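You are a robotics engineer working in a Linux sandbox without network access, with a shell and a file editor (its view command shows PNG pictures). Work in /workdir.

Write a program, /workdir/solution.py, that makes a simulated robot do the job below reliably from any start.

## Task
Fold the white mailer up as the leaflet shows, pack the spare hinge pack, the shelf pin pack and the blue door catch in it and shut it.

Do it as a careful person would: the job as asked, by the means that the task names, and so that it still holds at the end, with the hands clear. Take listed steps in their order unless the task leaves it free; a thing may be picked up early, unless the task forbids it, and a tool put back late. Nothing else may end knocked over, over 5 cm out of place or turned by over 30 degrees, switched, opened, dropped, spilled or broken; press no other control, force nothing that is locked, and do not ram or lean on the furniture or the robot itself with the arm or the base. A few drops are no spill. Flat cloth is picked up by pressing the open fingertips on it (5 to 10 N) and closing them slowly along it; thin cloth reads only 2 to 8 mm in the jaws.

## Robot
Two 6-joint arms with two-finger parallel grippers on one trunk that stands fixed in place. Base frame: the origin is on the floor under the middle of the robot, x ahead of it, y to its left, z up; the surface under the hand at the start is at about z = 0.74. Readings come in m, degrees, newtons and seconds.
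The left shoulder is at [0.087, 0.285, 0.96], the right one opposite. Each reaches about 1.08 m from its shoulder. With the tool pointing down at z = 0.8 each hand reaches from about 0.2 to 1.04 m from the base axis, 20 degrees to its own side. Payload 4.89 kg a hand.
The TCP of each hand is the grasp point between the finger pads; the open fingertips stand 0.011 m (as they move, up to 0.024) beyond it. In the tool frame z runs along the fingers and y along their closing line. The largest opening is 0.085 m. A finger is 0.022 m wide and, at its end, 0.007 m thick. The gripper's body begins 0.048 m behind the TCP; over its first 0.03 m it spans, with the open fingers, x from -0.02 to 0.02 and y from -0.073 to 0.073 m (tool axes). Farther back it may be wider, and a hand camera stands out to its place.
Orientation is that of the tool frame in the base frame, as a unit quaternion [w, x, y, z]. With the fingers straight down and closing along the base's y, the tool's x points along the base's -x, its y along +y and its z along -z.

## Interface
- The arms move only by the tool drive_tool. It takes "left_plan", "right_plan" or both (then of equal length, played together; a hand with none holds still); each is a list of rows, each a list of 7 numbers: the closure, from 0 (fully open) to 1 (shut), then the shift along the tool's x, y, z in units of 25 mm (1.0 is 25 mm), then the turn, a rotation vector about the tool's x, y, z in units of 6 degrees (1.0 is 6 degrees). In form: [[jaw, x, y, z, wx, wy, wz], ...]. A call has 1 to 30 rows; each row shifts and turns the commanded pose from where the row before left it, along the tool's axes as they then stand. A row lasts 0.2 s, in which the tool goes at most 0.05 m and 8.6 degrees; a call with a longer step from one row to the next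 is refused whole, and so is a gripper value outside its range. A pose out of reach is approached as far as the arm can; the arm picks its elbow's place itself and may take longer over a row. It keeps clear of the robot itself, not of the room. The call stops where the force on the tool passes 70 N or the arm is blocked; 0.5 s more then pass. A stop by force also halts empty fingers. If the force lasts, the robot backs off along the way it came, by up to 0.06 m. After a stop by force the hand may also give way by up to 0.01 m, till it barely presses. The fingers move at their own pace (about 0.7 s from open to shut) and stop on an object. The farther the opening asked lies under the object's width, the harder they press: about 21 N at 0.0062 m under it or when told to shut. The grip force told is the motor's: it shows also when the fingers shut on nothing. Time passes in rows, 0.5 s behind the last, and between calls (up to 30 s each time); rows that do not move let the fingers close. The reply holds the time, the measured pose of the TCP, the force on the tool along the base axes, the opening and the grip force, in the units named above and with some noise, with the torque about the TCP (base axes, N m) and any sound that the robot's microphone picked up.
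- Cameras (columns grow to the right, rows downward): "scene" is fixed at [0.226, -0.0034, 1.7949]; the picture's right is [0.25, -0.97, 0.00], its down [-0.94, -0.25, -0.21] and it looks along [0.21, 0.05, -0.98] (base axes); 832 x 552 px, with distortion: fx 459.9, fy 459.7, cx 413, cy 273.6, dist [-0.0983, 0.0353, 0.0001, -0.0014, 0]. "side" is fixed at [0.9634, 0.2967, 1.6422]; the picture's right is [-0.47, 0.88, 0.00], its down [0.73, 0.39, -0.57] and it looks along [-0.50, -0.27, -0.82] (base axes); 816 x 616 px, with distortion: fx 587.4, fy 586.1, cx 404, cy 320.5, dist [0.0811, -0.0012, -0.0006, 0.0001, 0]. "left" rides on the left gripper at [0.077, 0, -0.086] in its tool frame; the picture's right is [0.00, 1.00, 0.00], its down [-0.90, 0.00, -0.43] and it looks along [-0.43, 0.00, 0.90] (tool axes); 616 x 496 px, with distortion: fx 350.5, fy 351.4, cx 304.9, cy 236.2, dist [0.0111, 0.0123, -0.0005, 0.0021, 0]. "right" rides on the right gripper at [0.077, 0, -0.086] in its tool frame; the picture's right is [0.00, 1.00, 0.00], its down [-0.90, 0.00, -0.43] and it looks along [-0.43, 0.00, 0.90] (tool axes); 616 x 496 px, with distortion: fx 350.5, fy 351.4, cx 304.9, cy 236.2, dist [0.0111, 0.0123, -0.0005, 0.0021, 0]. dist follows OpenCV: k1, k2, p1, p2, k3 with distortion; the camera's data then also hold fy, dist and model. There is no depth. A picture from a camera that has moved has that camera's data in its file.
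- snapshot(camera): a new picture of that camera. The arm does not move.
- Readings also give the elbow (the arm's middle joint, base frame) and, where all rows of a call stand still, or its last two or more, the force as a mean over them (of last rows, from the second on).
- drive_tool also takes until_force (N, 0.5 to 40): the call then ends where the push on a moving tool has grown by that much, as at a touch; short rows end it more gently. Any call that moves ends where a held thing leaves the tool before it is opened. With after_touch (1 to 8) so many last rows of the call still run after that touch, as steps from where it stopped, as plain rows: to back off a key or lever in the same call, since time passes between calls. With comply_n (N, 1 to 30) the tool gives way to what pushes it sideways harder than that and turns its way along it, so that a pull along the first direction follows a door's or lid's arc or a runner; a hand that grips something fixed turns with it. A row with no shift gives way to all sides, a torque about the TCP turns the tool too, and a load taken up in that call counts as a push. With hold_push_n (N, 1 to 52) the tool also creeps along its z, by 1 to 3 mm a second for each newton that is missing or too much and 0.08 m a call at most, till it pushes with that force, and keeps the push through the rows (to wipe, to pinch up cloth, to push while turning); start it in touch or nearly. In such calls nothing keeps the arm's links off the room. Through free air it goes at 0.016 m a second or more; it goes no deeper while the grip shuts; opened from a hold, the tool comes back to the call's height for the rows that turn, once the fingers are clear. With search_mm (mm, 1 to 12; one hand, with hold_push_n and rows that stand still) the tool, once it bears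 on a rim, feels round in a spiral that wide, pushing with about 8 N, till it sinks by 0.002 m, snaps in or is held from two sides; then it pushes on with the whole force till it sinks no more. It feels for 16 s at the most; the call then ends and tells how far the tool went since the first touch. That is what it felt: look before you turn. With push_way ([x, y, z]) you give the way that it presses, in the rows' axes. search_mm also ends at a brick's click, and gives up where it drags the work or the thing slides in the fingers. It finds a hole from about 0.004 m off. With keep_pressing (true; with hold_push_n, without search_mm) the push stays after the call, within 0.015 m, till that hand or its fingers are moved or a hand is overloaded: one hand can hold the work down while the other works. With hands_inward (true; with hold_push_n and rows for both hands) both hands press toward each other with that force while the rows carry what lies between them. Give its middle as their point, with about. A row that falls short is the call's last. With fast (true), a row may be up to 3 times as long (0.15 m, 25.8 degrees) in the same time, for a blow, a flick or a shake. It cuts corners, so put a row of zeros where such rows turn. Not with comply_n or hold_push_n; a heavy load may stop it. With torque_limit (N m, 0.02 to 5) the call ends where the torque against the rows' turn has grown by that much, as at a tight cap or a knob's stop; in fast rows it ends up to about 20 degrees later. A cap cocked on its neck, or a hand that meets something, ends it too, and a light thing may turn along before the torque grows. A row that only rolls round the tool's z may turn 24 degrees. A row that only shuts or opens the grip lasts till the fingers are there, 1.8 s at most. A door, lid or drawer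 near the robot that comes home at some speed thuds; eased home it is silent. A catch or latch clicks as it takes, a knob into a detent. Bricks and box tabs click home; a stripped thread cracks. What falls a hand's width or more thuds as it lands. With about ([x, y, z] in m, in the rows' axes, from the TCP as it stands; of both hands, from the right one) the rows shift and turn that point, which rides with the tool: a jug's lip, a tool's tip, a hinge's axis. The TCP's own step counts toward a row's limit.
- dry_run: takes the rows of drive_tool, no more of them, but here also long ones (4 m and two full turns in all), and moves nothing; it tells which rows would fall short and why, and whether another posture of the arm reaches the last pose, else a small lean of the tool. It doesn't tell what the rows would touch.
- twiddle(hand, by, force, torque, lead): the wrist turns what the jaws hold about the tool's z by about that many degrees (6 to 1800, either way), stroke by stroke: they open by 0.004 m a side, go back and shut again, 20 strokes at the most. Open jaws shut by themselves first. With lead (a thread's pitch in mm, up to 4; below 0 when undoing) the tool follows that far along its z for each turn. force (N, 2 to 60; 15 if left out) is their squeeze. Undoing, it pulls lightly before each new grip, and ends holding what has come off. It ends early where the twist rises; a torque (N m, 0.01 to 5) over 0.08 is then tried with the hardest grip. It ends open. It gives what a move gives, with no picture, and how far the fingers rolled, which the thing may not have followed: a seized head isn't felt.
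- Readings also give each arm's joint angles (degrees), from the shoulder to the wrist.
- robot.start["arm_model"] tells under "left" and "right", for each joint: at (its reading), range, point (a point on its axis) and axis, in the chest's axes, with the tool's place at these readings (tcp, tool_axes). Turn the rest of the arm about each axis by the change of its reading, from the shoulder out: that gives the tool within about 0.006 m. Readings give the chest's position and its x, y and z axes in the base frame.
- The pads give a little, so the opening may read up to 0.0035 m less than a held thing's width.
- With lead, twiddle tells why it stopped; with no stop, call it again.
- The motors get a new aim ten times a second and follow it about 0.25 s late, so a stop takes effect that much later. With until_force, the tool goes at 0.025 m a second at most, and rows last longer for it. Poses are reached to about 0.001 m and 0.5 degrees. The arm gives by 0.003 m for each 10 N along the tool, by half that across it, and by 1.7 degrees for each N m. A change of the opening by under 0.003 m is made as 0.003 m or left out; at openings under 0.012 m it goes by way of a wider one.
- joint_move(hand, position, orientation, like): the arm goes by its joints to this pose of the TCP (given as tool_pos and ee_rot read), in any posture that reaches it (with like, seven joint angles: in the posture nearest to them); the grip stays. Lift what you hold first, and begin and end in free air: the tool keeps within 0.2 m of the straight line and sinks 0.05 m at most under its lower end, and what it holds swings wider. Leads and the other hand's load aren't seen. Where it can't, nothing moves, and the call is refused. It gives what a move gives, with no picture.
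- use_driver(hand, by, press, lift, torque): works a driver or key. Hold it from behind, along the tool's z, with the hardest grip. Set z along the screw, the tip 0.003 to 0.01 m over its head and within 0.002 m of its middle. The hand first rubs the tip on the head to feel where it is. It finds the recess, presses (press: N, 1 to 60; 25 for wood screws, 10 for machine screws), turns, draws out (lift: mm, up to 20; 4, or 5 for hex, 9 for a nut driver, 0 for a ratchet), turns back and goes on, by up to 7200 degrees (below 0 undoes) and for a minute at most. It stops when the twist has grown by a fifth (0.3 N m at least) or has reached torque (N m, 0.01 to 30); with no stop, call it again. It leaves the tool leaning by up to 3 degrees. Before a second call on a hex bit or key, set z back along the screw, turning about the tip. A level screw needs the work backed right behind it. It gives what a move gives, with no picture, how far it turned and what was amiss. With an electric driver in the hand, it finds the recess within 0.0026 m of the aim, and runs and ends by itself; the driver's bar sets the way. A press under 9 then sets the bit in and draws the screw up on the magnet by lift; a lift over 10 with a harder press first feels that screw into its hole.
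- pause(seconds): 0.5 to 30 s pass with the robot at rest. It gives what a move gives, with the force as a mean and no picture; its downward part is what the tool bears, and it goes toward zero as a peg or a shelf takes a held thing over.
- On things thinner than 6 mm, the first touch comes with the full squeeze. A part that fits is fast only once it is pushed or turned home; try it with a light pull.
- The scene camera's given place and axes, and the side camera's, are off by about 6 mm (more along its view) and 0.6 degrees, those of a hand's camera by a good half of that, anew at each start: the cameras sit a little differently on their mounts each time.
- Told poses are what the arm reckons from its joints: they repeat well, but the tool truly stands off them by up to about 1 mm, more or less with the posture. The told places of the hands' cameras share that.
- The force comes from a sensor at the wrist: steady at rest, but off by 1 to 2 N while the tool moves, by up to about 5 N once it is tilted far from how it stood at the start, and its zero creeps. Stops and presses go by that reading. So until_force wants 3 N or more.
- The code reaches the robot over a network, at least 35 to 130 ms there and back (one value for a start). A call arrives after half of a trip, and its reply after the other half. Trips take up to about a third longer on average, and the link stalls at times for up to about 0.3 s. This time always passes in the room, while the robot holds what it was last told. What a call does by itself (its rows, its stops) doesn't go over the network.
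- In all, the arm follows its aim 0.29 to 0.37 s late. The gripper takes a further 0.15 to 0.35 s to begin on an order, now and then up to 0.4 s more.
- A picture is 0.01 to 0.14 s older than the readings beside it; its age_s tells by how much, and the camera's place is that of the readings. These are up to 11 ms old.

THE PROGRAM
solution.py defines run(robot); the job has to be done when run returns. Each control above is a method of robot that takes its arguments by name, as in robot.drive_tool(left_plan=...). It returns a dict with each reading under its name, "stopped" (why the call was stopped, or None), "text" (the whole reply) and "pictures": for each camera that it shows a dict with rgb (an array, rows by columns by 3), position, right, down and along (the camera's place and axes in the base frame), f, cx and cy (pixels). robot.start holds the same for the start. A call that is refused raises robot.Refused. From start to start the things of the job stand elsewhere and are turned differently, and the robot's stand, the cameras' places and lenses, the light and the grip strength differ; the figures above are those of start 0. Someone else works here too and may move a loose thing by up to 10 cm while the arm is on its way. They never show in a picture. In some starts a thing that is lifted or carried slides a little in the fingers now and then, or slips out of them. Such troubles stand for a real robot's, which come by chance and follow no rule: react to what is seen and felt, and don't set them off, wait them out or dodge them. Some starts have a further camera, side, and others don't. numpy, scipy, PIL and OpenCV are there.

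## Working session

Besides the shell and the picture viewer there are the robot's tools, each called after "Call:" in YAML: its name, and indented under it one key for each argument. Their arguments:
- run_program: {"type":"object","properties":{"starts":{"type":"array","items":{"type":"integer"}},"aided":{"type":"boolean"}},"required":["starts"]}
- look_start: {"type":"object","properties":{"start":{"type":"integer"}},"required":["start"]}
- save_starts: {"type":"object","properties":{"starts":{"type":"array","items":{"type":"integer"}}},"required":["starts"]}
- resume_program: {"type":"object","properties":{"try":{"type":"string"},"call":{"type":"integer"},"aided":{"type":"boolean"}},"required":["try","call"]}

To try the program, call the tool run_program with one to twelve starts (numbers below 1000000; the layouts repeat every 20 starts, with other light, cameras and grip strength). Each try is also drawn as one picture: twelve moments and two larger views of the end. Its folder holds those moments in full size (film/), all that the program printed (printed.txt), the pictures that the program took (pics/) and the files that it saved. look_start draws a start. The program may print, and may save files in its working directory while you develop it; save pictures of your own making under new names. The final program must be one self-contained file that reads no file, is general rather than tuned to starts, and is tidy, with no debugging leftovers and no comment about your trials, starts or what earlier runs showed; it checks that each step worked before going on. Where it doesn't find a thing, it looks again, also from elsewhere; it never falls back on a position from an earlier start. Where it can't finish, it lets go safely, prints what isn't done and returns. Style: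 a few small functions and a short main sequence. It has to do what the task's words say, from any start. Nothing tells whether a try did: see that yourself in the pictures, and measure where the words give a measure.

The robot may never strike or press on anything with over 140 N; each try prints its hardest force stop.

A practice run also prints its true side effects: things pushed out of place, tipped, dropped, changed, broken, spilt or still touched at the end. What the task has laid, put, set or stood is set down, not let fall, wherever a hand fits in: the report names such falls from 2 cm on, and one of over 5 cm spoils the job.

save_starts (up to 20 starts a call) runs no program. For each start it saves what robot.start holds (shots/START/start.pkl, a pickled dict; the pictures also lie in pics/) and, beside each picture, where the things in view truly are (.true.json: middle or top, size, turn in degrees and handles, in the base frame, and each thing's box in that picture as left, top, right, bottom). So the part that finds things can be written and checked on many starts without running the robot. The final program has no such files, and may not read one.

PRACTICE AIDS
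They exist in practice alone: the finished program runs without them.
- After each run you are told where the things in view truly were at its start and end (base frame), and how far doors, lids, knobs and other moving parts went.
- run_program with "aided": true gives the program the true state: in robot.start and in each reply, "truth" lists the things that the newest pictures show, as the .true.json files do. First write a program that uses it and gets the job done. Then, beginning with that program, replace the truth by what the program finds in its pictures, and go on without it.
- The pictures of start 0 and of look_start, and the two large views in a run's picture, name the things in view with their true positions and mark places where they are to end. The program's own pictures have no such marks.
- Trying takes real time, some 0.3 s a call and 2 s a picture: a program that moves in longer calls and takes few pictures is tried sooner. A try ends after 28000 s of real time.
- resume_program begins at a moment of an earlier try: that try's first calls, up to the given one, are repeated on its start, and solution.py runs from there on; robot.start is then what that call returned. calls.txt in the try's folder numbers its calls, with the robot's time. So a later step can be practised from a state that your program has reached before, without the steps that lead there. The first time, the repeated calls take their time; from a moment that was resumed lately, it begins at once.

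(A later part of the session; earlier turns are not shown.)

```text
truly, at the end (base frame, m): white mailer middle [0.522, 0.02, 0.741], turned -91.0 degrees; spare hinge pack middle [0.773, 0.216, 0.75], turned -180.0 degrees; white mailer inside top [0.526, 0.02, 0.743], turned -91.0 degrees; shelf pin pack middle [0.48, -0.384, 0.749], turned 0.0 degrees; blue door catch middle [0.638, -0.451, 0.748], turned 40.0 degrees; white mailer right lid wing middle [0.568, -0.072, 0.872], turned to 102.7 degrees (shut 90.0, open 0.0); white mailer left lid wing middle [0.57, 0.115, 0.872], turned to 94.9 degrees (shut 90.0, open 0.0); white mailer tuck flap middle [0.574, 0.02, 0.954], turned to 47.8 degrees (shut 90.0, open 0.0); white mailer right wall top middle [0.52, -0.085, 0.805], turned to 87.5 degrees (shut 90.0, open 0.0); white mailer left wall top middle [0.524, 0.126, 0.805], turned to 88.6 degrees (shut 90.0, open 0.0); white mailer lid middle [0.592, 0.019, 0.869], turned to -1.4 degrees (shut 90.0, open 0.0); white mailer right outer wall middle [0.52, -0.088, 0.773], turned to 89.6 degrees (shut 90.0, open 0.0); white mailer left outer wall middle [0.524, 0.129, 0.773], turned to 89.6 degrees (shut 90.0, open 0.0); white mailer right back ear middle [0.557, -0.085, 0.772], turned to 89.6 degrees (shut 90.0, open 0.0); white mailer right inner wall middle [0.52, -0.081, 0.774], turned to 91.8 degrees (shut 90.0, open 0.0); white mailer left inner wall middle [0.524, 0.122, 0.774], turned to 90.7 degrees (shut 90.0, open 0.0)
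truly, parts that move: white mailer left lid wing turns from 90 (shut) to 0 (open) degrees: 0 at the start, 0 to 169.1 on the way, 94.9 at the end; white mailer left back ear turns from 90 (shut) to 0 (open) degrees: 0 at the start, -54.6 to 162.8 on the way, 89.6 at the end; white mailer lid turns from 90 (shut) to 0 (open) degrees: 0 at the start, -3.9 to 7.6 on the way, -1.4 at the end; white mailer back wall turns from 90 (shut) to 0 (open) degrees: 0 at the start, 0 to 156.1 on the way, 89.1 at the end; white mailer left outer wall turns from 90 (shut) to 0 (open) degrees: -0 at the start, -0 to 90.5 on the way, 89.6 at the end; white mailer tuck flap turns from 90 (shut) to 0 (open) degrees: -0 at the start, -0 to 121.2 on the way, 47.8 at the end; white mailer left wall top turns from 90 (shut) to 0 (open) degrees: 0 at the start, -2.3 to 88.7 on the way, 88.6 at the end; white mailer left inner wall turns from 90 (shut) to 0 (open) degrees: 0 at the start, 0 to 131.7 on the way, 90.7 at the end
Stopped: the fold does not stay. Not done: fold the right wing, pack the spare hinge pack, pack the shelf pin pack, pack the blue door catch, shut the lid.

start 2000: the program ran to its end; ended at 644 s after 317 calls; force stops 0; side effects: none; picture: runs/042_start2000/film.png
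truly, at the start (base frame, m): white mailer middle [0.435, 0.068, 0.741], turned -96.0 degrees; spare hinge pack middle [0.367, 0.415, 0.75], turned -146.0 degrees; white mailer inside top [0.439, 0.068, 0.743], turned -96.0 degrees; shelf pin pack middle [0.624, -0.235, 0.749], turned 66.0 degrees; blue door catch middle [0.368, -0.217, 0.748], turned 28.0 degrees; white mailer right lid wing middle [0.619, -0.071, 0.741], turned to 0.0 degrees (shut 90.0, open 0.0); white mailer right back ear middle [0.519, -0.075, 0.741], turned to 0.0 degrees (shut 90.0, open 0.0); white mailer right inner wall middle [0.415, -0.14, 0.741], turned to 0.0 degrees (shut 90.0, open 0.0); white mailer right wall top middle [0.418, -0.106, 0.741], turned to 0.0 degrees (shut 90.0, open 0.0); white mailer left inner wall middle [0.456, 0.276, 0.741], turned to 0.0 degrees (shut 90.0, open 0.0); white mailer left wall top middle [0.452, 0.242, 0.741], turned to 0.0 degrees (shut 90.0, open 0.0); white mailer left outer wall middle [0.449, 0.207, 0.741], turned to 0.0 degrees (shut 90.0, open 0.0); white mailer right outer wall middle [0.422, -0.071, 0.741], turned to 0.0 degrees (shut 90.0, open 0.0); white mailer left back ear middle [0.545, 0.193, 0.741], turned to 0.0 degrees (shut 90.0, open 0.0); white mailer left front ear middle [0.352, 0.212, 0.741], turned to -0.0 degrees (shut 90.0, open 0.0); white mailer lid middle [0.629, 0.049, 0.741], turned to -0.0 degrees (shut 90.0, open 0.0)
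truly, at the end (base frame, m): white mailer middle [0.519, 0.041, 0.741], turned -92.0 degrees; spare hinge pack middle [0.52, 0.076, 0.753], turned 179.0 degrees; white mailer inside top [0.523, 0.041, 0.743], turned -92.0 degrees; shelf pin pack middle [0.533, 0.004, 0.752], turned -2.0 degrees; blue door catch middle [0.484, 0.009, 0.751], turned 89.0 degrees; white mailer right wall top middle [0.516, -0.064, 0.804], turned to 91.2 degrees (shut 90.0, open 0.0); white mailer left wall top middle [0.522, 0.146, 0.804], turned to 92.9 degrees (shut 90.0, open 0.0); white mailer right lid wing middle [0.516, -0.054, 0.779], turned to 95.7 degrees (shut 90.0, open 0.0); white mailer right outer wall middle [0.516, -0.067, 0.773], turned to 89.6 degrees (shut 90.0, open 0.0); white mailer left lid wing middle [0.521, 0.137, 0.779], turned to 92.0 degrees (shut 90.0, open 0.0); white mailer left outer wall middle [0.522, 0.15, 0.773], turned to 89.6 degrees (shut 90.0, open 0.0); white mailer right inner wall middle [0.516, -0.06, 0.773], turned to 88.2 degrees (shut 90.0, open 0.0); white mailer right back ear middle [0.552, -0.065, 0.771], turned to 89.6 degrees (shut 90.0, open 0.0); white mailer left inner wall middle [0.522, 0.142, 0.773], turned to 86.5 degrees (shut 90.0, open 0.0); white mailer left back ear middle [0.558, 0.145, 0.771], turned to 89.6 degrees (shut 90.0, open 0.0); white mailer right front ear middle [0.479, -0.063, 0.772], turned to 89.6 degrees (shut 90.0, open 0.0)
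truly, parts that move: white mailer right lid wing turns from 90 (shut) to 0 (open) degrees: 0 at the start, 0 to 167.7 on the way, 95.7 at the end; white mailer right back ear turns from 90 (shut) to 0 (open) degrees: 0 at the start, -55.7 to 161.4 on the way, 89.6 at the end; white mailer right inner wall turns from 90 (shut) to 0 (open) degrees: 0 at the start, 0 to 134.6 on the way, 88.2 at the end; white mailer right wall top turns from 90 (shut) to 0 (open) degrees: 0 at the start, -68.4 to 91.5 on the way, 91.2 at the end; white mailer left inner wall turns from 90 (shut) to 0 (open) degrees: 0 at the start, 0 to 131 on the way, 86.5 at the end; white mailer left wall top turns from 90 (shut) to 0 (open) degrees: 0 at the start, -2.3 to 92.9 on the way, 92.9 at the end; white mailer left outer wall turns from 90 (shut) to 0 (open) degrees: 0 at the start, 0 to 90.5 on the way, 89.6 at the end; white mailer right outer wall turns from 90 (shut) to 0 (open) degrees: 0 at the start, -1.4 to 90.5 on the way, 89.6 at the end
hitch: the inner wall is wedged between the fingers
The mailer is folded, packed and shut.

start 2001: the program ran to its end; ended at 630 s after 323 calls; force stops 0; side effects: none; picture: runs/042_start2001/film.png
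truly, at the start (base frame, m): white mailer middle [0.457, 0.094, 0.741], turned -64.0 degrees; spare hinge pack middle [0.502, 0.407, 0.75], turned -25.0 degrees; white mailer inside top [0.46, 0.095, 0.743], turned -64.0 degrees; shelf pin pack middle [0.4, -0.303, 0.749], turned -109.0 degrees; blue door catch middle [0.524, -0.289, 0.748], turned 43.0 degrees; white mailer left lid wing middle [0.58, 0.288, 0.741], turned to 0.0 degrees (shut 90.0, open 0.0); white mailer lid middle [0.631, 0.179, 0.741], turned to -0.0 degrees (shut 90.0, open 0.0); white mailer back wall middle [0.545, 0.137, 0.741], turned to -0.0 degrees (shut 90.0, open 0.0); white mailer left back ear middle [0.484, 0.257, 0.741], turned to 0.0 degrees (shut 90.0, open 0.0); white mailer tuck flap middle [0.715, 0.22, 0.741], turned to -0.0 degrees (shut 90.0, open 0.0); white mailer right inner wall middle [0.549, -0.094, 0.741], turned to 0.0 degrees (shut 90.0, open 0.0); white mailer right lid wing middle [0.686, 0.072, 0.741], turned to 0.0 degrees (shut 90.0, open 0.0); white mailer left outer wall middle [0.395, 0.219, 0.741], turned to 0.0 degrees (shut 90.0, open 0.0); white mailer left wall top middle [0.38, 0.251, 0.741], turned to 0.0 degrees (shut 90.0, open 0.0); white mailer right wall top middle [0.534, -0.063, 0.741], turned to 0.0 degrees (shut 90.0, open 0.0); white mailer right back ear middle [0.603, 0.015, 0.741], turned to 0.0 degrees (shut 90.0, open 0.0)
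truly, at the end (base frame, m): white mailer middle [0.521, 0.021, 0.741], turned -91.0 degrees; spare hinge pack middle [0.524, 0.058, 0.753], turned -1.0 degrees; white mailer inside top [0.525, 0.021, 0.743], turned -91.0 degrees; shelf pin pack middle [0.54, -0.016, 0.752], turned 180.0 degrees; blue door catch middle [0.489, -0.013, 0.751], turned 89.0 degrees; white mailer right wall top middle [0.519, -0.084, 0.804], turned to 91.9 degrees (shut 90.0, open 0.0); white mailer left wall top middle [0.522, 0.127, 0.805], turned to 88.3 degrees (shut 90.0, open 0.0); white mailer right lid wing middle [0.519, -0.074, 0.779], turned to 94.7 degrees (shut 90.0, open 0.0); white mailer right outer wall middle [0.519, -0.087, 0.773], turned to 89.6 degrees (shut 90.0, open 0.0); white mailer left lid wing middle [0.521, 0.116, 0.779], turned to 95.0 degrees (shut 90.0, open 0.0); white mailer left outer wall middle [0.522, 0.13, 0.773], turned to 89.6 degrees (shut 90.0, open 0.0); white mailer right inner wall middle [0.52, -0.08, 0.773], turned to 87.5 degrees (shut 90.0, open 0.0); white mailer right back ear middle [0.555, -0.084, 0.771], turned to 89.6 degrees (shut 90.0, open 0.0); white mailer left inner wall middle [0.522, 0.123, 0.774], turned to 91.0 degrees (shut 90.0, open 0.0); white mailer left back ear middle [0.558, 0.126, 0.771], turned to 89.6 degrees (shut 90.0, open 0.0); white mailer right front ear middle [0.482, -0.083, 0.772], turned to 89.6 degrees (shut 90.0, open 0.0)
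truly, parts that move: white mailer left lid wing turns from 90 (shut) to 0 (open) degrees: 0 at the start, 0 to 169 on the way, 95 at the end; white mailer lid turns from 90 (shut) to 0 (open) degrees: -0 at the start, -4 to 90.8 on the way, 90.8 at the end; white mailer back wall turns from 90 (shut) to 0 (open) degrees: -0 at the start, -0 to 155.3 on the way, 91.2 at the end; white mailer left back ear turns from 90 (shut) to 0 (open) degrees: 0 at the start, -51.8 to 165 on the way, 89.6 at the end; white mailer tuck flap turns from 90 (shut) to 0 (open) degrees: -0 at the start, -0 to 120.9 on the way, 88.8 at the end; white mailer right inner wall turns from 90 (shut) to 0 (open) degrees: 0 at the start, 0 to 131.6 on the way, 87.5 at the end; white mailer right lid wing turns from 90 (shut) to 0 (open) degrees: 0 at the start, 0 to 169.1 on the way, 94.7 at the end; white mailer left outer wall turns from 90 (shut) to 0 (open) degrees: 0 at the start, 0 to 90.5 on the way, 89.6 at the end
The mailer is folded, packed and shut.

start 2002: the program ran to its end; ended at 727 s after 367 calls; force stops 0; side effects: none; picture: runs/042_start2002/film.png
truly, at the start (base frame, m): white mailer middle [0.585, -0.133, 0.741], turned -62.0 degrees; spare hinge pack middle [0.579, 0.252, 0.75], turned -123.0 degrees; white mailer inside top [0.588, -0.131, 0.743], turned -62.0 degrees; shelf pin pack middle [0.644, -0.48, 0.749], turned 124.0 degrees; blue door catch middle [0.813, -0.276, 0.748], turned -173.0 degrees; white mailer left inner wall middle [0.485, 0.051, 0.741], turned to 0.0 degrees (shut 90.0, open 0.0); white mailer left back ear middle [0.606, 0.032, 0.741], turned to 0.0 degrees (shut 90.0, open 0.0); white mailer left wall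 top middle [0.502, 0.021, 0.741], turned to 0.0 degrees (shut 90.0, open 0.0); white mailer left outer wall middle [0.518, -0.01, 0.741], turned to 0.0 degrees (shut 90.0, open 0.0); white mailer left lid wing middle [0.7, 0.066, 0.741], turned to 0.0 degrees (shut 90.0, open 0.0); white mailer right inner wall middle [0.684, -0.317, 0.741], turned to 0.0 degrees (shut 90.0, open 0.0); white mailer right wall top middle [0.668, -0.287, 0.741], turned to 0.0 degrees (shut 90.0, open 0.0); white mailer right front ear middle [0.563, -0.297, 0.741], turned to -0.0 degrees (shut 90.0, open 0.0); white mailer left front ear middle [0.435, -0.06, 0.741], turned to -0.0 degrees (shut 90.0, open 0.0); white mailer right outer wall middle [0.651, -0.256, 0.741], turned to 0.0 degrees (shut 90.0, open 0.0); white mailer back wall middle [0.671, -0.086, 0.741], turned to -0.0 degrees (shut 90.0, open 0.0)
truly, at the end (base frame, m): white mailer middle [0.584, 0.02, 0.741], turned -90.0 degrees; spare hinge pack middle [0.584, 0.054, 0.753], turned 180.0 degrees; white mailer inside top [0.588, 0.02, 0.743], turned -90.0 degrees; shelf pin pack middle [0.604, -0.016, 0.752], turned 180.0 degrees; blue door catch middle [0.55, -0.014, 0.751], turned -90.0 degrees; white mailer right wall top middle [0.583, -0.085, 0.805], turned to 88.3 degrees (shut 90.0, open 0.0); white mailer left wall top middle [0.584, 0.126, 0.804], turned to 93.4 degrees (shut 90.0, open 0.0); white mailer right lid wing middle [0.582, -0.075, 0.782], turned to 95.1 degrees (shut 90.0, open 0.0); white mailer left lid wing middle [0.582, 0.115, 0.781], turned to 94.6 degrees (shut 90.0, open 0.0); white mailer right outer wall middle [0.583, -0.088, 0.773], turned to 89.6 degrees (shut 90.0, open 0.0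); white mailer left outer wall middle [0.584, 0.129, 0.773], turned to 89.6 degrees (shut 90.0, open 0.0); white mailer right inner wall middle [0.583, -0.081, 0.774], turned to 91.1 degrees (shut 90.0, open 0.0); white mailer right back ear middle [0.619, -0.085, 0.771], turned to 89.6 degrees (shut 90.0, open 0.0); white mailer left inner wall middle [0.584, 0.122, 0.773], turned to 85.9 degrees (shut 90.0, open 0.0); white mailer left back ear middle [0.62, 0.125, 0.771], turned to 89.6 degrees (shut 90.0, open 0.0); white mailer right front ear middle [0.546, -0.085, 0.772], turned to 89.6 degrees (shut 90.0, open 0.0)
truly, parts that move: white mailer left inner wall turns from 90 (shut) to 0 (open) degrees: 0 at the start, 0 to 132 on the way, 85.9 at the end; white mailer left back ear turns from 90 (shut) to 0 (open) degrees: 0 at the start, -48.6 to 162.7 on the way, 89.6 at the end; white mailer left wall top turns from 90 (shut) to 0 (open) degrees: 0 at the start, -2.4 to 93.5 on the way, 93.4 at the end; white mailer left outer wall turns from 90 (shut) to 0 (open) degrees: 0 at the start, 0 to 90.5 on the way, 89.6 at the end; white mailer left lid wing turns from 90 (shut) to 0 (open) degrees: 0 at the start, 0 to 168.1 on the way, 94.6 at the end; white mailer right inner wall turns from 90 (shut) to 0 (open) degrees: 0 at the start, 0 to 132.5 on the way, 91.1 at the end; white mailer right wall top turns from 90 (shut) to 0 (open) degrees: 0 at the start, -2.3 to 88.6 on the way, 88.3 at the end; white mailer right front ear turns from 90 (shut) to 0 (open) degrees: -0 at the start, -64.2 to 169.7 on the way, 89.6 at the end
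The mailer is folded, packed and shut.

start 2006: the program ran to its end; ended at 639 s after 320 calls; force stops 0; side effects: none; picture: runs/042_start2006/film.png
truly, at the start (base frame, m): white mailer middle [0.339, -0.033, 0.741], turned -95.0 degrees; spare hinge pack middle [0.467, 0.347, 0.75], turned -148.0 degrees; white mailer inside top [0.343, -0.033, 0.743], turned -95.0 degrees; shelf pin pack middle [0.494, -0.353, 0.749], turned 9.0 degrees; blue door catch middle [0.521, -0.262, 0.748], turned -160.0 degrees; mailer leaflet middle [0.834, -0.005, 0.873], turned -90.0 degrees; white mailer left lid wing middle [0.545, 0.069, 0.741], turned to 0.0 degrees (shut 90.0, open 0.0); white mailer tuck flap middle [0.625, -0.06, 0.741], turned to -0.0 degrees (shut 90.0, open 0.0); white mailer right lid wing middle [0.523, -0.172, 0.741], turned to 0.0 degrees (shut 90.0, open 0.0); white mailer lid middle [0.532, -0.051, 0.741], turned to -0.0 degrees (shut 90.0, open 0.0); white mailer left back ear middle [0.448, 0.092, 0.741], turned to 0.0 degrees (shut 90.0, open 0.0); white mailer back wall middle [0.437, -0.042, 0.741], turned to -0.0 degrees (shut 90.0, open 0.0); white mailer right back ear middle [0.422, -0.176, 0.741], turned to 0.0 degrees (shut 90.0, open 0.0); white mailer left wall top middle [0.355, 0.141, 0.741], turned to 0.0 degrees (shut 90.0, open 0.0); white mailer left outer wall middle [0.352, 0.106, 0.741], turned to 0.0 degrees (shut 90.0, open 0.0); white mailer left inner wall middle [0.358, 0.175, 0.741], turned to 0.0 degrees (shut 90.0, open 0.0)
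truly, at the end (base frame, m): white mailer middle [0.522, 0.007, 0.741], turned -91.0 degrees; spare hinge pack middle [0.521, 0.041, 0.753], turned 179.0 degrees; white mailer inside top [0.526, 0.007, 0.743], turned -91.0 degrees; blue door catch middle [0.488, -0.028, 0.751], turned -91.0 degrees; white mailer left wall top middle [0.523, 0.112, 0.804], turned to 93.4 degrees (shut 90.0, open 0.0); white mailer right wall top middle [0.52, -0.098, 0.804], turned to 93.0 degrees (shut 90.0, open 0.0); white mailer left lid wing middle [0.523, 0.103, 0.779], turned to 94.0 degrees (shut 90.0, open 0.0); white mailer left outer wall middle [0.523, 0.116, 0.773], turned to 89.6 degrees (shut 90.0, open 0.0); white mailer right lid wing middle [0.52, -0.088, 0.779], turned to 94.3 degrees (shut 90.0, open 0.0); white mailer right outer wall middle [0.52, -0.101, 0.773], turned to 89.6 degrees (shut 90.0, open 0.0); white mailer left inner wall middle [0.523, 0.109, 0.773], turned to 86.0 degrees (shut 90.0, open 0.0); white mailer left back ear middle [0.559, 0.112, 0.771], turned to 89.6 degrees (shut 90.0, open 0.0); white mailer right back ear middle [0.556, -0.098, 0.771], turned to 89.6 degrees (shut 90.0, open 0.0); white mailer right inner wall middle [0.52, -0.094, 0.773], turned to 86.3 degrees (shut 90.0, open 0.0); white mailer left front ear middle [0.486, 0.113, 0.772], turned to 89.6 degrees (shut 90.0, open 0.0); white mailer right front ear middle [0.483, -0.097, 0.772], turned to 89.6 degrees (shut 90.0, open 0.0)
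truly, parts that move: white mailer left lid wing turns from 90 (shut) to 0 (open) degrees: 0 at the start, 0 to 167.5 on the way, 94 at the end; white mailer tuck flap turns from 90 (shut) to 0 (open) degrees: -0 at the start, -0 to 119.3 on the way, 88.6 at the end; white mailer right lid wing turns from 90 (shut) to 0 (open) degrees: 0 at the start, 0 to 167.5 on the way, 94.3 at the end; white mailer lid turns from 90 (shut) to 0 (open) degrees: -0 at the start, -4.1 to 91 on the way, 91 at the end; white mailer left back ear turns from 90 (shut) to 0 (open) degrees: 0 at the start, -56.3 to 163.3 on the way, 89.6 at the end; white mailer back wall turns from 90 (shut) to 0 (open) degrees: -0 at the start, -0 to 156.6 on the way, 91 at the end; white mailer right back ear turns from 90 (shut) to 0 (open) degrees: 0 at the start, -56.3 to 164.1 on the way, 89.6 at the end; white mailer left wall top turns from 90 (shut) to 0 (open) degrees: 0 at the start, -2.2 to 93.4 on the way, 93.4 at the end
hitch: stopped in row 13 (right hand): the held thing left the tool; the commanded pose is now the measured one
The mailer is folded, packed and shut.

start 2009: the program ran to its end; ended at 731 s after 367 calls; force stops 0; side effects: none; picture: runs/042_start2009/film.png
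truly, at the start (base frame, m): white mailer middle [0.623, 0.207, 0.741], turned 104.0 degrees; spare hinge pack middle [0.54, 0.516, 0.75], turned 14.0 degrees; white mailer inside top [0.619, 0.206, 0.743], turned 104.0 degrees; shelf pin pack middle [0.521, -0.08, 0.749], turned 129.0 degrees; blue door catch middle [0.661, -0.134, 0.748], turned -151.0 degrees; white mailer right inner wall middle [0.574, 0.41, 0.741], turned to 0.0 degrees (shut 90.0, open 0.0); white mailer right wall top middle [0.582, 0.377, 0.741], turned to 0.0 degrees (shut 90.0, open 0.0); white mailer right outer wall middle [0.59, 0.343, 0.741], turned to 0.0 degrees (shut 90.0, open 0.0); white mailer right front ear middle [0.685, 0.361, 0.741], turned to -0.0 degrees (shut 90.0, open 0.0); white mailer left inner wall middle [0.672, 0.004, 0.741], turned to 0.0 degrees (shut 90.0, open 0.0); white mailer right back ear middle [0.497, 0.315, 0.741], turned to 0.0 degrees (shut 90.0, open 0.0); white mailer left wall top middle [0.664, 0.037, 0.741], turned to 0.0 degrees (shut 90.0, open 0.0); white mailer left back ear middle [0.561, 0.053, 0.741], turned to 0.0 degrees (shut 90.0, open 0.0); white mailer left outer wall middle [0.656, 0.071, 0.741], turned to 0.0 degrees (shut 90.0, open 0.0); top tray middle [0.6, 0.64, 0.755], turned -90.0 degrees; white mailer front wall middle [0.718, 0.23, 0.741], turned to 0.0 degrees (shut 90.0, open 0.0)
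truly, at the end (base frame, m): white mailer middle [0.52, 0.06, 0.741], turned -91.0 degrees; spare hinge pack middle [0.523, 0.095, 0.753], turned -1.0 degrees; white mailer inside top [0.524, 0.06, 0.743], turned -91.0 degrees; shelf pin pack middle [0.539, 0.022, 0.752], turned -180.0 degrees; blue door catch middle [0.488, 0.028, 0.751], turned -91.0 degrees; white mailer right wall top middle [0.519, -0.045, 0.804], turned to 92.7 degrees (shut 90.0, open 0.0); white mailer left wall top middle [0.521, 0.165, 0.804], turned to 93.3 degrees (shut 90.0, open 0.0); white mailer right lid wing middle [0.519, -0.035, 0.779], turned to 93.7 degrees (shut 90.0, open 0.0); white mailer right outer wall middle [0.519, -0.048, 0.773], turned to 89.6 degrees (shut 90.0, open 0.0); white mailer left lid wing middle [0.521, 0.155, 0.779], turned to 94.4 degrees (shut 90.0, open 0.0); white mailer left outer wall middle [0.521, 0.169, 0.773], turned to 89.6 degrees (shut 90.0, open 0.0); white mailer right inner wall middle [0.519, -0.041, 0.773], turned to 86.7 degrees (shut 90.0, open 0.0); white mailer right back ear middle [0.555, -0.045, 0.771], turned to 89.6 degrees (shut 90.0, open 0.0); white mailer left inner wall middle [0.521, 0.162, 0.773], turned to 86.0 degrees (shut 90.0, open 0.0); white mailer left back ear middle [0.557, 0.165, 0.771], turned to 89.6 degrees (shut 90.0, open 0.0); white mailer right front ear middle [0.482, -0.045, 0.772], turned to 89.6 degrees (shut 90.0, open 0.0)
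truly, parts that move: white mailer right inner wall turns from 90 (shut) to 0 (open) degrees: 0 at the start, 0 to 131.7 on the way, 86.7 at the end; white mailer right wall top turns from 90 (shut) to 0 (open) degrees: 0 at the start, -2.2 to 93 on the way, 92.7 at the end; white mailer right outer wall turns from 90 (shut) to 0 (open) degrees: 0 at the start, -1.8 to 90.5 on the way, 89.6 at the end; white mailer right front ear turns from 90 (shut) to 0 (open) degrees: -0 at the start, -58 to 168.5 on the way, 89.6 at the end; white mailer left inner wall turns from 90 (shut) to 0 (open) degrees: 0 at the start, 0 to 131.9 on the way, 86 at the end; white mailer right back ear turns from 90 (shut) to 0 (open) degrees: 0 at the start, -50.7 to 160.6 on the way, 89.6 at the end; white mailer left wall top turns from 90 (shut) to 0 (open) degrees: 0 at the start, -64.3 to 93.3 on the way, 93.3 at the end; white mailer left back ear turns from 90 (shut) to 0 (open) degrees: 0 at the start, -50.7 to 163 on the way, 89.6 at the end
The mailer is folded, packed and shut.

start 2016: the program ran to its end; ended at 627 s after 336 calls; force stops 0; side effects: none; picture: runs/042_start2016/film.png
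truly, at the start (base frame, m): white mailer middle [0.369, 0.085, 0.741], turned -66.0 degrees; spare hinge pack middle [0.328, 0.4, 0.75], turned -53.0 degrees; white mailer inside top [0.373, 0.087, 0.743], turned -66.0 degrees; shelf pin pack middle [0.497, -0.331, 0.749], turned -106.0 degrees; blue door catch middle [0.303, -0.221, 0.748], turned 48.0 degrees; white mailer tuck flap middle [0.632, 0.201, 0.741], turned to -0.0 degrees (shut 90.0, open 0.0); white mailer left lid wing middle [0.5, 0.274, 0.741], turned to 0.0 degrees (shut 90.0, open 0.0); white mailer lid middle [0.547, 0.163, 0.741], turned to -0.0 degrees (shut 90.0, open 0.0); white mailer right inner wall middle [0.453, -0.106, 0.741], turned to 0.0 degrees (shut 90.0, open 0.0); white mailer right wall top middle [0.439, -0.075, 0.741], turned to 0.0 degrees (shut 90.0, open 0.0); white mailer left back ear middle [0.403, 0.248, 0.741], turned to 0.0 degrees (shut 90.0, open 0.0); white mailer back wall middle [0.459, 0.125, 0.741], turned to -0.0 degrees (shut 90.0, open 0.0); white mailer right outer wall middle [0.425, -0.043, 0.741], turned to 0.0 degrees (shut 90.0, open 0.0); white mailer right lid wing middle [0.597, 0.054, 0.741], turned to 0.0 degrees (shut 90.0, open 0.0); white mailer right back ear middle [0.512, 0.001, 0.741], turned to 0.0 degrees (shut 90.0, open 0.0); white mailer right front ear middle [0.334, -0.077, 0.741], turned to -0.0 degrees (shut 90.0, open 0.0)
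truly, at the end (base frame, m): white mailer middle [0.516, 0.052, 0.741], turned -90.0 degrees; spare hinge pack middle [0.518, 0.087, 0.753], turned -1.0 degrees; white mailer inside top [0.52, 0.052, 0.743], turned -90.0 degrees; white mailer left wall top middle [0.516, 0.157, 0.804], turned to 91.6 degrees (shut 90.0, open 0.0); white mailer right wall top middle [0.516, -0.054, 0.804], turned to 92.5 degrees (shut 90.0, open 0.0); white mailer left lid wing middle [0.515, 0.147, 0.779], turned to 94.6 degrees (shut 90.0, open 0.0); white mailer right lid wing middle [0.515, -0.044, 0.779], turned to 94.2 degrees (shut 90.0, open 0.0); white mailer left outer wall middle [0.516, 0.16, 0.773], turned to 89.6 degrees (shut 90.0, open 0.0); white mailer right outer wall middle [0.516, -0.057, 0.773], turned to 89.6 degrees (shut 90.0, open 0.0); white mailer left inner wall middle [0.516, 0.153, 0.773], turned to 87.7 degrees (shut 90.0, open 0.0); white mailer right inner wall middle [0.516, -0.05, 0.773], turned to 86.9 degrees (shut 90.0, open 0.0); white mailer left back ear middle [0.551, 0.157, 0.771], turned to 89.6 degrees (shut 90.0, open 0.0); white mailer right back ear middle [0.551, -0.054, 0.771], turned to 89.6 degrees (shut 90.0, open 0.0); white mailer left front ear middle [0.479, 0.157, 0.772], turned to 89.6 degrees (shut 90.0, open 0.0); white mailer right front ear middle [0.479, -0.054, 0.772], turned to 89.6 degrees (shut 90.0, open 0.0); white mailer lid middle [0.516, 0.052, 0.802], turned to 90.9 degrees (shut 90.0, open 0.0)
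truly, parts that move: white mailer tuck flap turns from 90 (shut) to 0 (open) degrees: -0 at the start, -0 to 120.5 on the way, 88.7 at the end; white mailer left lid wing turns from 90 (shut) to 0 (open) degrees: 0 at the start, 0 to 168.9 on the way, 94.6 at the end; white mailer lid turns from 90 (shut) to 0 (open) degrees: -0 at the start, -4.1 to 90.9 on the way, 90.9 at the end; white mailer right inner wall turns from 90 (shut) to 0 (open) degrees: 0 at the start, 0 to 130.7 on the way, 86.9 at the end; white mailer right wall top turns from 90 (shut) to 0 (open) degrees: 0 at the start, -2.2 to 92.9 on the way, 92.5 at the end; white mailer left back ear turns from 90 (shut) to 0 (open) degrees: 0 at the start, -55.1 to 163.4 on the way, 89.6 at the end; white mailer back wall turns from 90 (shut) to 0 (open) degrees: -0 at the start, -0 to 156.3 on the way, 91.2 at the end; white mailer right outer wall turns from 90 (shut) to 0 (open) degrees: 0 at the start, -0.3 to 90.5 on the way, 89.6 at the end
The mailer is folded, packed and shut.
```

```bash
cd /workdir; ls runs/042_start2014 runs/042_start2014/film; ls runs/042_start2014/pics | tail -30; tail -5 runs/042_start2014/calls.txt | cut -c1-200
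```

```text
runs/042_start2014:
calls.txt
film
film.png
pics
printed.txt
solution.py

runs/042_start2014/film:
00_0s.png
01_38s.png
02_67s.png
03_104s.png
04_151s.png
05_213s.png
06_316s.png
07_403s.png
08_474s.png
09_508s.png
10_592s.png
11_655s.png
313_scene.json
313_scene.png
314_left.json
314_left.png
315_right.json
315_right.png
317_right.json
317_right.png
328_scene.json
328_scene.png
329_left.json
329_left.png
330_right.json
330_right.png
332_right.json
332_right.png
344_scene.json
344_scene.png
345_left.json
345_left.png
346_right.json
346_right.png
348_right.json
348_right.png
359_scene.json
359_scene.png
360_left.json
360_left.png
361_right.json
361_right.png
316 650.7 s drive_tool
317 650.8 s snapshot
318 650.9 s snapshot
319 651.0 s snapshot
320 655.0 s drive_tool
```

View /workdir/runs/042_start2006/film.png

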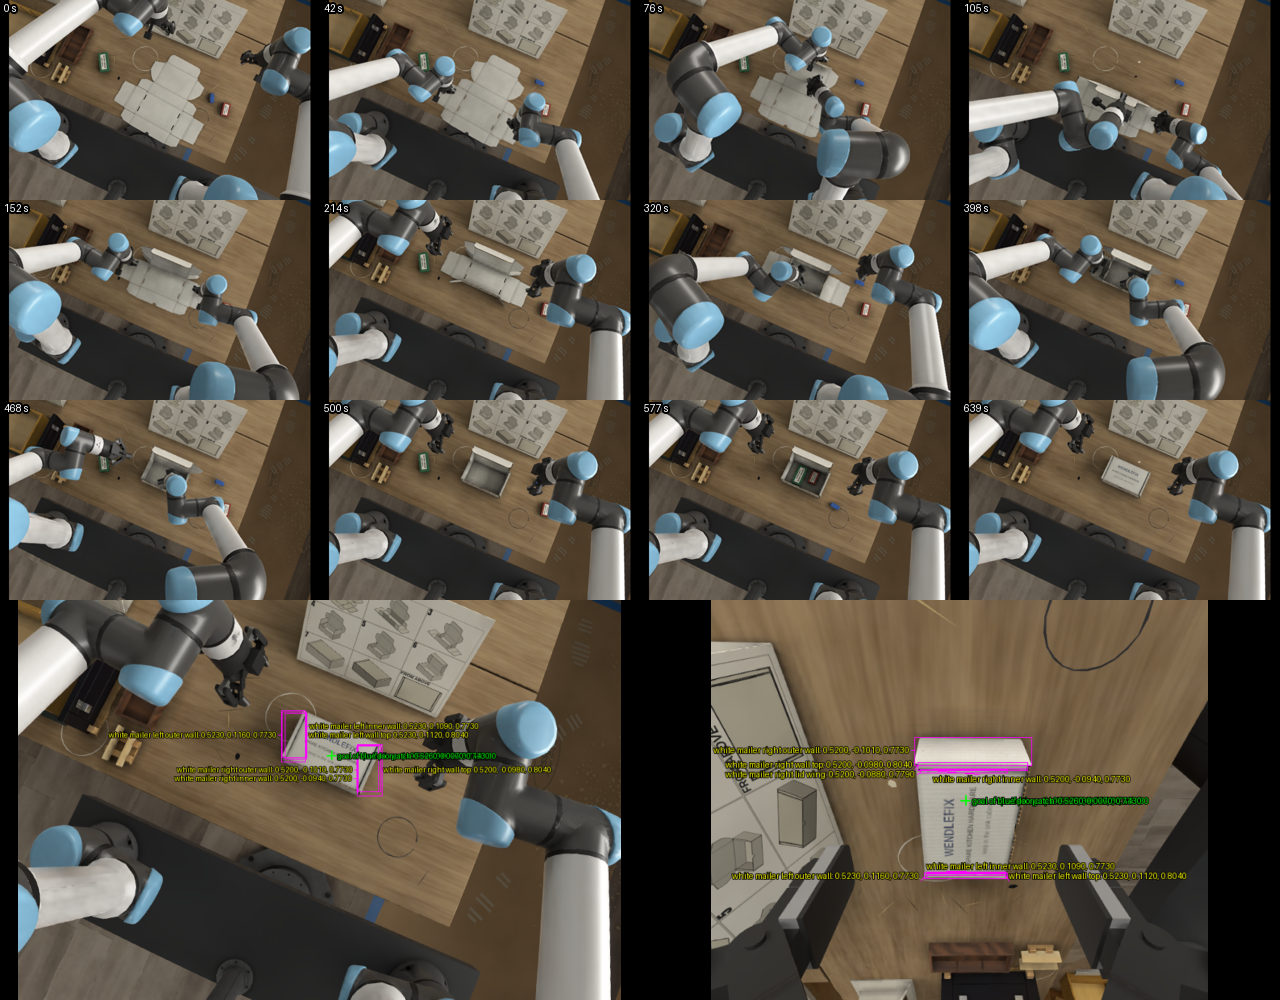

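```bash
cd /workdir && cat src/b_eyes.py; cat runs/042_start2014/pics/359_scene.json | head -c 900
```

```text
# ---------------------------------------------------------------- vision

def sample(image, pixels):
    """The image's values at these pixels; NaN outside it."""
    flat = np.float32(pixels).reshape(-1, 2)
    rows = np.resize(flat, (len(flat) // 1024 + 1, 1024, 2))
    values = cv2.remap(image, rows, None, cv2.INTER_LINEAR, borderValue=(np.nan,) * 4)
    return values.reshape(-1, *image.shape[2:])[:len(flat)].reshape(*pixels.shape[:-1], *image.shape[2:])


class View:
    """One undistorted picture. What the open fingers or the frame's border hide is NaN."""

    def __init__(self, camera, picture, mount):
        self.camera, self.mount = camera, mount
        self.eye = 1000 * np.array(picture['position'])
        self.axes = np.array([picture['right'], picture['down'], picture['along']])
        self.focal = np.array([picture['f'], picture.get('fy', picture['f'])])
        self.centre = np.array([picture['cx'], picture['cy']])
        rgb = np.float32(picture['rgb'])
        lens = np.vstack([np.c_[np.diag(self.focal), self.centre], UP])
        pixels = cv2.initUndistortRectifyMap(lens, np.array(picture.get('dist', np.zeros(5))), None, lens,
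                                             rgb.shape[1::-1], cv2.CV_32FC2)[0]
        self.rgb = sample(rgb, pixels)
        if camera in HANDS:
            v, u = (np.indices(rgb.shape[:2]).T - self.centre[::-1]).T / self.focal[0]
            self.rgb[(v > 0.6) | ((abs(u) > 0.28) & (v > 0.1 + 0.6 * np.maximum(0, abs(u) - 0.5)))] = np.nan
        white = cv2.GaussianBlur(self.rgb[..., 2] - 0.45 * self.rgb[..., 0], (0, 0), 0.8)
        self.white = white / (0.5 * np.nanpercentile(self.rgb.min(2), 97))

    def project(self, points, mount=None):
        """Pixels of points in the base frame; the mount is the camera's shift and turn off its told place."""
        mount = self.mount if mount is None else mount
        seen = (points - self.eye) @ (rot(mount[3:], 1) @ self.axes).T + mount[:3]
        return seen[..., :2] / np.maximum(seen[..., 2:], 1) * self.focal + self.centre


Edges = namedtuple('Edges', 'points outward free')


def edges_seen(view, frame, placed, names=PANELS):
    """Visible points on the panels' rims, their outward directions and whether no card lies behind."""
    eye, points, outward = frame.to_local(view.eye), [], []
    for name in names:
        turn, shift = placed[name]
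        facing = np.sign((eye - shift) @ turn[:, 2])
        points.append(RIMS[name][0] @ turn[:, :2].T + shift + 1.5 * facing * turn[:, 2])
        outward.append(facing * RIMS[name][1] @ turn[:, :2].T)
    points = np.vstack(points)
    outward = np.cross(np.vstack(outward), eye - points)
    outward /= np.linalg.norm(outward, axis=1, keepdims=True)
    inner, outer = ray_hits(placed, eye, np.vstack([points - 0.7 * outward, points + 4.5 * outward])).reshape(2, -1)
    visible = (inner > 0.985) & (inner < 1.05) & (outer > 1.02)
    return Edges(points[visible], outward[visible], np.isinf(outer[visible]))


def scan_edges(view, frame, edges, steps):
    """The edges' pixels and normals, and the whiteness at these steps outward across them."""
    pixels = view.project(frame.to_base(edges.points))
    normals = view.project(frame.to_base(edges.points + edges.outward)) - pixels
    normals /= np.linalg.norm(normals, axis=1, keepdims=True) + 1e-9
    return pixels, normals, sample(view.white, pixels[:, None] + steps[:, None] * normals[:, None])


def match_edges(view, frame, angles, reach):
    """Low points on the mailer's silhouette, with the pixels and normals of the edges found near them."""
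    edges, steps = edges_seen(view, frame, fold(angles)), np.arange(-reach - 2.5, reach + 2.6, 0.5)
    pixels, normals, profile = scan_edges(view, frame, edges, steps)
    usable = edges.free & (edges.points[:, 2] < 75) & np.isfinite(profile[:, len(steps) // 2])
    drop = np.nan_to_num(profile[:, :-6] - profile[:, 6:], nan=-1)
    rows, best = np.arange(len(drop)), drop[:, 2:-2].argmax(1) + 2
    before, peak, after = (drop[rows, best + k] for k in (-2, 0, 2))
    found = usable & (peak > 0.15) & (peak >= np.maximum(before, after)) & (np.minimum(before, after) > -1)
    offset = steps[best + 3] + 0.5 * (before - after) / np.minimum(before + after - 2 * peak, -1e-6)
    return edges.points[found], (pixels + offset[:, None] * normals)[found], normals[found], usable.sum()


def evidence(views, frame, angles, names=PANELS, slack=2):
    """Counts the panels' edge points that show within the slack, less those that should and do not."""
    placed, total = fold(angles), 0
    for view in views:
        edges = edges_seen(view, frame, placed, names)
        profile = scan_edges(view, frame, edges, np.linspace(-slack - 1.5, slack + 1.5, 9))[2]
        contrast = np.where(edges.free, profile[:, :3].max(1) - profile[:, 4:].min(1), 2 * np.ptp(profile, axis=1))
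        total += np.nansum(np.clip(contrast / 0.3, 0, 1) * (profile[:, :3].max(1) > 0.25) - 0.5)
    return total


def fit_hinges(views, frame, angles, hinges):
    """Turn these hinges in turn, from the base outward, to where their panels show best."""
    angles = dict(angles)
    for hinge in (name for name in PANELS if name in hinges):
        carried, guess = [hinge], angles[hinge]
        for name, panel in PANELS.items():
            carried += [name] * (panel.parent in carried)
        for trials, slack in ((np.arange(-60, 130, 4), 4), (np.arange(-4, 4.1), 1)):
            trials = trials + (angles[hinge] if slack == 1 else guess % 4)
            angles[hinge] = max(trials, key=lambda angle: evidence(
                views, frame, {**angles, hinge: angle}, carried, slack) - 0.03 * abs(angle - guess))
    return angles


def search_mailer(views, frame, angles, span, turn_span, step):
    """The best of a grid of frames: white just inside the silhouette and not just outside."""
    shifts = np.stack(np.meshgrid(*[np.arange(-span, span + 1, step)] * 2, 0), -1).reshape(-1, 1, 3)
    yaws = frame.yaw + np.arange(-turn_span, turn_span + 0.1, step / 2.5)
    score = np.zeros((len(yaws), len(shifts)))
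    for view in views:
        edges = edges_seen(view, frame, fold(angles))
        points, outward = edges.points[edges.free][::3], edges.outward[edges.free][::3]
        white = np.clip(cv2.GaussianBlur(view.white, (0, 0), 1.3), 0.1, 0.7)
        for k, yaw in enumerate(yaws):
            inner, outer = (sample(white, view.project(Frame(frame.x, frame.y, yaw).to_base(points + d * outward) + shifts))
                            for d in (-0.8 * step, 0.8 * step))
            score[k] += np.nansum(inner - outer, 1)
    k, n = np.unravel_index(score.argmax(), score.shape)
    return Frame(frame.x + shifts[n, 0, 0], frame.y + shifts[n, 0, 1], yaws[k])


def fit_mailer(views, frame, angles, calibrate=False):
    """Refine the frame on the silhouette; gives it and the share of the silhouette that agrees.

    With calibrate, the cameras' mounts are refined along with it.
    """
    cameras = sorted({view.camera for view in views}) if calibrate else []
    spread = [np.repeat((2.5, 0.25) if camera in HANDS else (6, 0.6), 3) for camera in cameras]
    spread = np.concatenate([(50, 50, 20), np.full(3 * len(views), 0.6 if calibrate else 1.0), *spread])
    first = np.r_[frame.x, frame.y, frame.yaw, np.zeros(len(spread) - 3)]

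    def mount_of(view, values):
        if not calibrate:
            return view.mount
        return values[3 + 3 * len(views):].reshape(-1, 6)[cameras.index(view.camera)]

    def misses(values):
        frame, sway = Frame(*values[:3]), values[3:].reshape(-1, 3)
        return np.concatenate([
            ((view.project(frame.to_base(points) + sway[k], mount_of(view, values)) - pixels) * normals).sum(1)
            for k, (view, (points, pixels, normals, _)) in enumerate(zip(views, matches))])

    values = first
    for reach in (20, 10, 5, 3):
        matches = [match_edges(view, Frame(*values[:3]), angles, reach) for view in views]
        for _ in range(3):
            weights = 1 / np.hypot(1, misses(values) / (0.2 * reach + 0.3))
            values = least_squares(lambda v: np.r_[weights * misses(v) / 1.5, (v - first) / spread], values,
                                   x_scale=spread, max_nfev=3).x
        for view in views:
            view.mount[:] = mount_of(view, values)
    agreeing = (abs(misses(values)) < 1.5).sum() / max(60, sum(match[3] for match in matches))
    return Frame(*values[:3]), agreeing


def colour_mask(view, name):
    red, green, blue = np.nan_to_num(cv2.GaussianBlur(view.rgb, (0, 0), 0.7)).transpose(2, 0, 1) + 4
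    if name == 'spare hinge pack':
        return (green > 1.15 * red) & (green > 1.08 * blue)
    if name == 'shelf pin pack':
        return (red > 1.6 * green) & (red * blue > 1.3 * green * green)
    return (blue > 1.5 * red) & (blue > 1.33 * green)


Sighting = namedtuple('Sighting', 'frame weight')


def sight_part(view, name):
    """Blobs of the part's colour, each with the frame in which a rounded block of its size covers it best."""
    size = np.array(PARTS[name].size)
    corners = (np.indices((2, 2, 2)).reshape(3, -1).T - 0.5) * (size - 6) + size[2] / 2 * UP
    directions = way(np.arange(0, 360, 7.5))
    mask = cv2.morphologyEx(np.uint8(colour_mask(view, name)), cv2.MORPH_CLOSE, np.ones((5, 5)))
    for contour in cv2.findContours(mask, cv2.RETR_EXTERNAL, cv2.CHAIN_APPROX_SIMPLE)[0]:
        hull = cv2.convexHull(contour)
        ray = np.append((hull[:, 0].mean(0) - view.centre) / view.focal, 1) @ view.axes
        depth = (TABLE + size[2] / 2 - view.eye[2]) / min(ray[2], -0.1)
        scale = depth / view.focal[0]
        if not 0.3 < cv2.contourArea(hull) * scale ** 2 / (size[0] * size[1]) < 3.5:
            continue
        extent = (hull[:, 0] @ directions).max(0)

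        def misses(values):
            model = (view.project(Frame(*values[:3]).to_base(corners)) @ directions).max(0)
            return np.append(scale * (model - extent) + values[3], 2.5 * (values[3] - 3 + 0.8 * scale))

        fits = [least_squares(misses, [*(view.eye + depth * ray)[:2], yaw, 2], max_nfev=15) for yaw in (0, 60, 120)]
        best = min(fits, key=lambda fit: fit.cost)
        misfit = np.sqrt(np.mean(best.fun ** 2))
        if misfit < 0.12 * size[1] + 0.5:
            yield Sighting(Frame(*best.x[:3]), 1 / (misfit ** 2 + (0.7 * scale) ** 2))


def find_part(views, name, bench):
    """The place on the bench on which most of the views agree, or None."""
    sightings = [s for view in views for s in sight_part(view, name) if bench.holds(s.frame.x, s.frame.y, -15)]

    def support(sighting):
        near = [s for s in sightings if sighting.frame.distance(s.frame, 0) < 20]
        return len(near) + sighting.weight

    return max(sightings, key=support).frame if sightings else None


def lies_in_mailer(views, name, frame):
    """Whether the part shows over the mailer's base."""
    spots = frame.to_base(np.mgrid[-98:99:4, -62:63:4, 18:19].reshape(3, -1).T)
    shown = sum(np.nansum(sample(np.float32(colour_mask(view, name)), view.project(spots))) for view in views)
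    return 16 * shown > 0.25 * np.prod(PARTS[name].size[:2])


class Bench:
    """The work top around the flat blank: its front and right edges, and where it is bare."""
    CELL = 4

    def __init__(self, views, mailer):
        middle = mailer.to_base((0, 90, 0))
        self.xs, self.ys = (c + np.arange(-span, span, self.CELL) for c, span in zip(middle, (440, 760)))
        self.grid = np.stack(np.meshgrid(self.xs, self.ys, TABLE, indexing='ij'), -1)[:, :, 0]
        maps = [np.log(sample(cv2.GaussianBlur(view.rgb, (0, 0), 1), view.project(self.grid)) + 8) for view in views]
        blank = self.footprint([mailer], 12)
        maps = np.where(blank[..., None], np.nan, maps)
        near = (abs(self.xs - middle[0]) < 150)[:, None] & (abs(self.ys - middle[1]) < 330)
        wood = np.array([self.like(colours, near) for colours in maps])
        cluttered = cv2.morphologyEx(np.uint8(~wood.any(0) & ~blank), cv2.MORPH_OPEN, np.ones((4, 4))) > 0
        beside = abs(self.ys - middle[1]) < 400
        self.front = self.edge(maps[:, :, beside], wood[:, :, beside], self.xs, middle[0] - 110)
        depth = (self.xs > self.front + 20) & (self.xs < self.front + 450)
        self.right = self.edge(maps[:, depth].swapaxes(1, 2), wood[:, depth].swapaxes(1, 2), self.ys, middle[1] - 300)
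        blocked = cluttered[:, abs(self.ys - middle[1]) < 260].mean(1) > 0.35
        self.back = self.xs[(blocked & (self.xs > middle[0] + 120)) | (self.xs == self.xs[-1])][0]
        self.front = max(self.front, self.back - 525)
        bare = np.any([self.plain(colours, like, blank) for colours, like in zip(maps, wood)], 0)
        self.clutter = cv2.morphologyEx(np.uint8(~bare), cv2.MORPH_OPEN, np.ones((5, 5))) > 0

    @staticmethod
    def like(colours, reference):
        """Cells of about the colour that prevails among the reference cells."""
        known = colours[reference & np.isfinite(colours[..., 0])]
        if len(known) < 300:
            return np.zeros(reference.shape, bool)
        change = colours - np.median(known, 0)
        shade = change.mean(2)
        return (abs(change - shade[..., None]).max(2) < 0.085) & (shade > -0.5) & (shade < 0.3)

    @staticmethod
    def plain(colours, wood, blank):
        """Wide patches of even wood; thin marks do not count against it, the edges of wooden things do."""
        shade = cv2.medianBlur(np.nan_to_num(colours.mean(2)), 5)
        even = cv2.morphologyEx(shade, cv2.MORPH_GRADIENT, np.ones((3, 3))) < 0.14
        even = (even & (cv2.medianBlur(np.uint8(wood), 5) > 0)) | (cv2.dilate(np.uint8(blank), np.ones((7, 7))) > 0)
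        return cv2.morphologyEx(np.uint8(even), cv2.MORPH_OPEN, np.ones((13, 13)))

    @staticmethod
    def edge(maps, wood, places, limit):
        """The place below the limit where the wood most clearly begins along a row of the maps."""
        change = np.where(wood[:, 4:, :, None], maps[:, 4:] - maps[:, :-4], np.nan)
        shade = change.mean(3, keepdims=True)
        steps = np.clip(np.concatenate([shade, 3 * (change - shade)], 3), -0.12, 0.12)
        strength = np.convolve(np.linalg.norm(np.nansum(steps, 2), axis=2).sum(0), (1, 2, 3, 2, 1), 'same')
        return places[2:-2][np.argmax(strength * (places[2:-2] < limit))]

    def holds(self, x, y, margin=0):
        return (x > self.front + margin) & (x < self.back + 150) & (y > self.right + margin) & (y < self.ys[-1])

    def footprint(self, frames, margin, outlines=None):
        """The cells within the margin of the flat blank, or of these outlines, in any of the frames."""
        cover = np.zeros(self.grid.shape[:2], np.uint8)
        for frame in frames:
            for outline in outlines or [panel.outline for panel in PANELS.values()]:
                corners = (frame.to_base(np.c_[outline, np.zeros(len(outline))]) - self.grid[0, 0]) / self.CELL
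                cv2.fillConvexPoly(cover, np.int32(corners[:, 1::-1].round()), 1)
        return self.clearance(cover > 0) <= margin

    def under_part(self, name, place, margin):
        corners = np.multiply(((-1, -1), (1, -1), (1, 1), (-1, 1)), PARTS[name].size[:2]) / 2
        return self.footprint([place], margin, [corners])

    def clearance(self, cells):
        """Each cell's distance from the nearest of these."""
        return cv2.distanceTransform(np.uint8(~cells), cv2.DIST_L2, 5) * self.CELL
{"position": [0.4242, -0.363, 1.7374], "right": [0.931, -0.3651, 0.0], "down": [-0.3407, -0.8687, -0.3595], "along": [0.1312, 0.3347, -0.9332], "f": 498.3, "cx": 413.0, "cy": 273.6, "fy": 498.2, "dist": [-0.0983, 0.0353, 0.0001, -0.0014, 0], "model": "radial", "age_s": 0.095}
```

```bash
cd /workdir && python3 - <<'E'
from PIL import Image
d='runs/042_start2014/pics/'
ims=[Image.open(d+n).convert('RGB') for n in ('359_scene.png','360_left.png','361_right.png')]
ims[0]=ims[0].crop((280,150,560,380)).resize((604,496),Image.LANCZOS)
W=sum(i.width for i in ims); S=Image.new('RGB',(W,496)); x=0
for i in ims: S.paste(i,(x,0)); x+=i.width
S.save('pics/a.png')
E
```

```text
(no output)
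```

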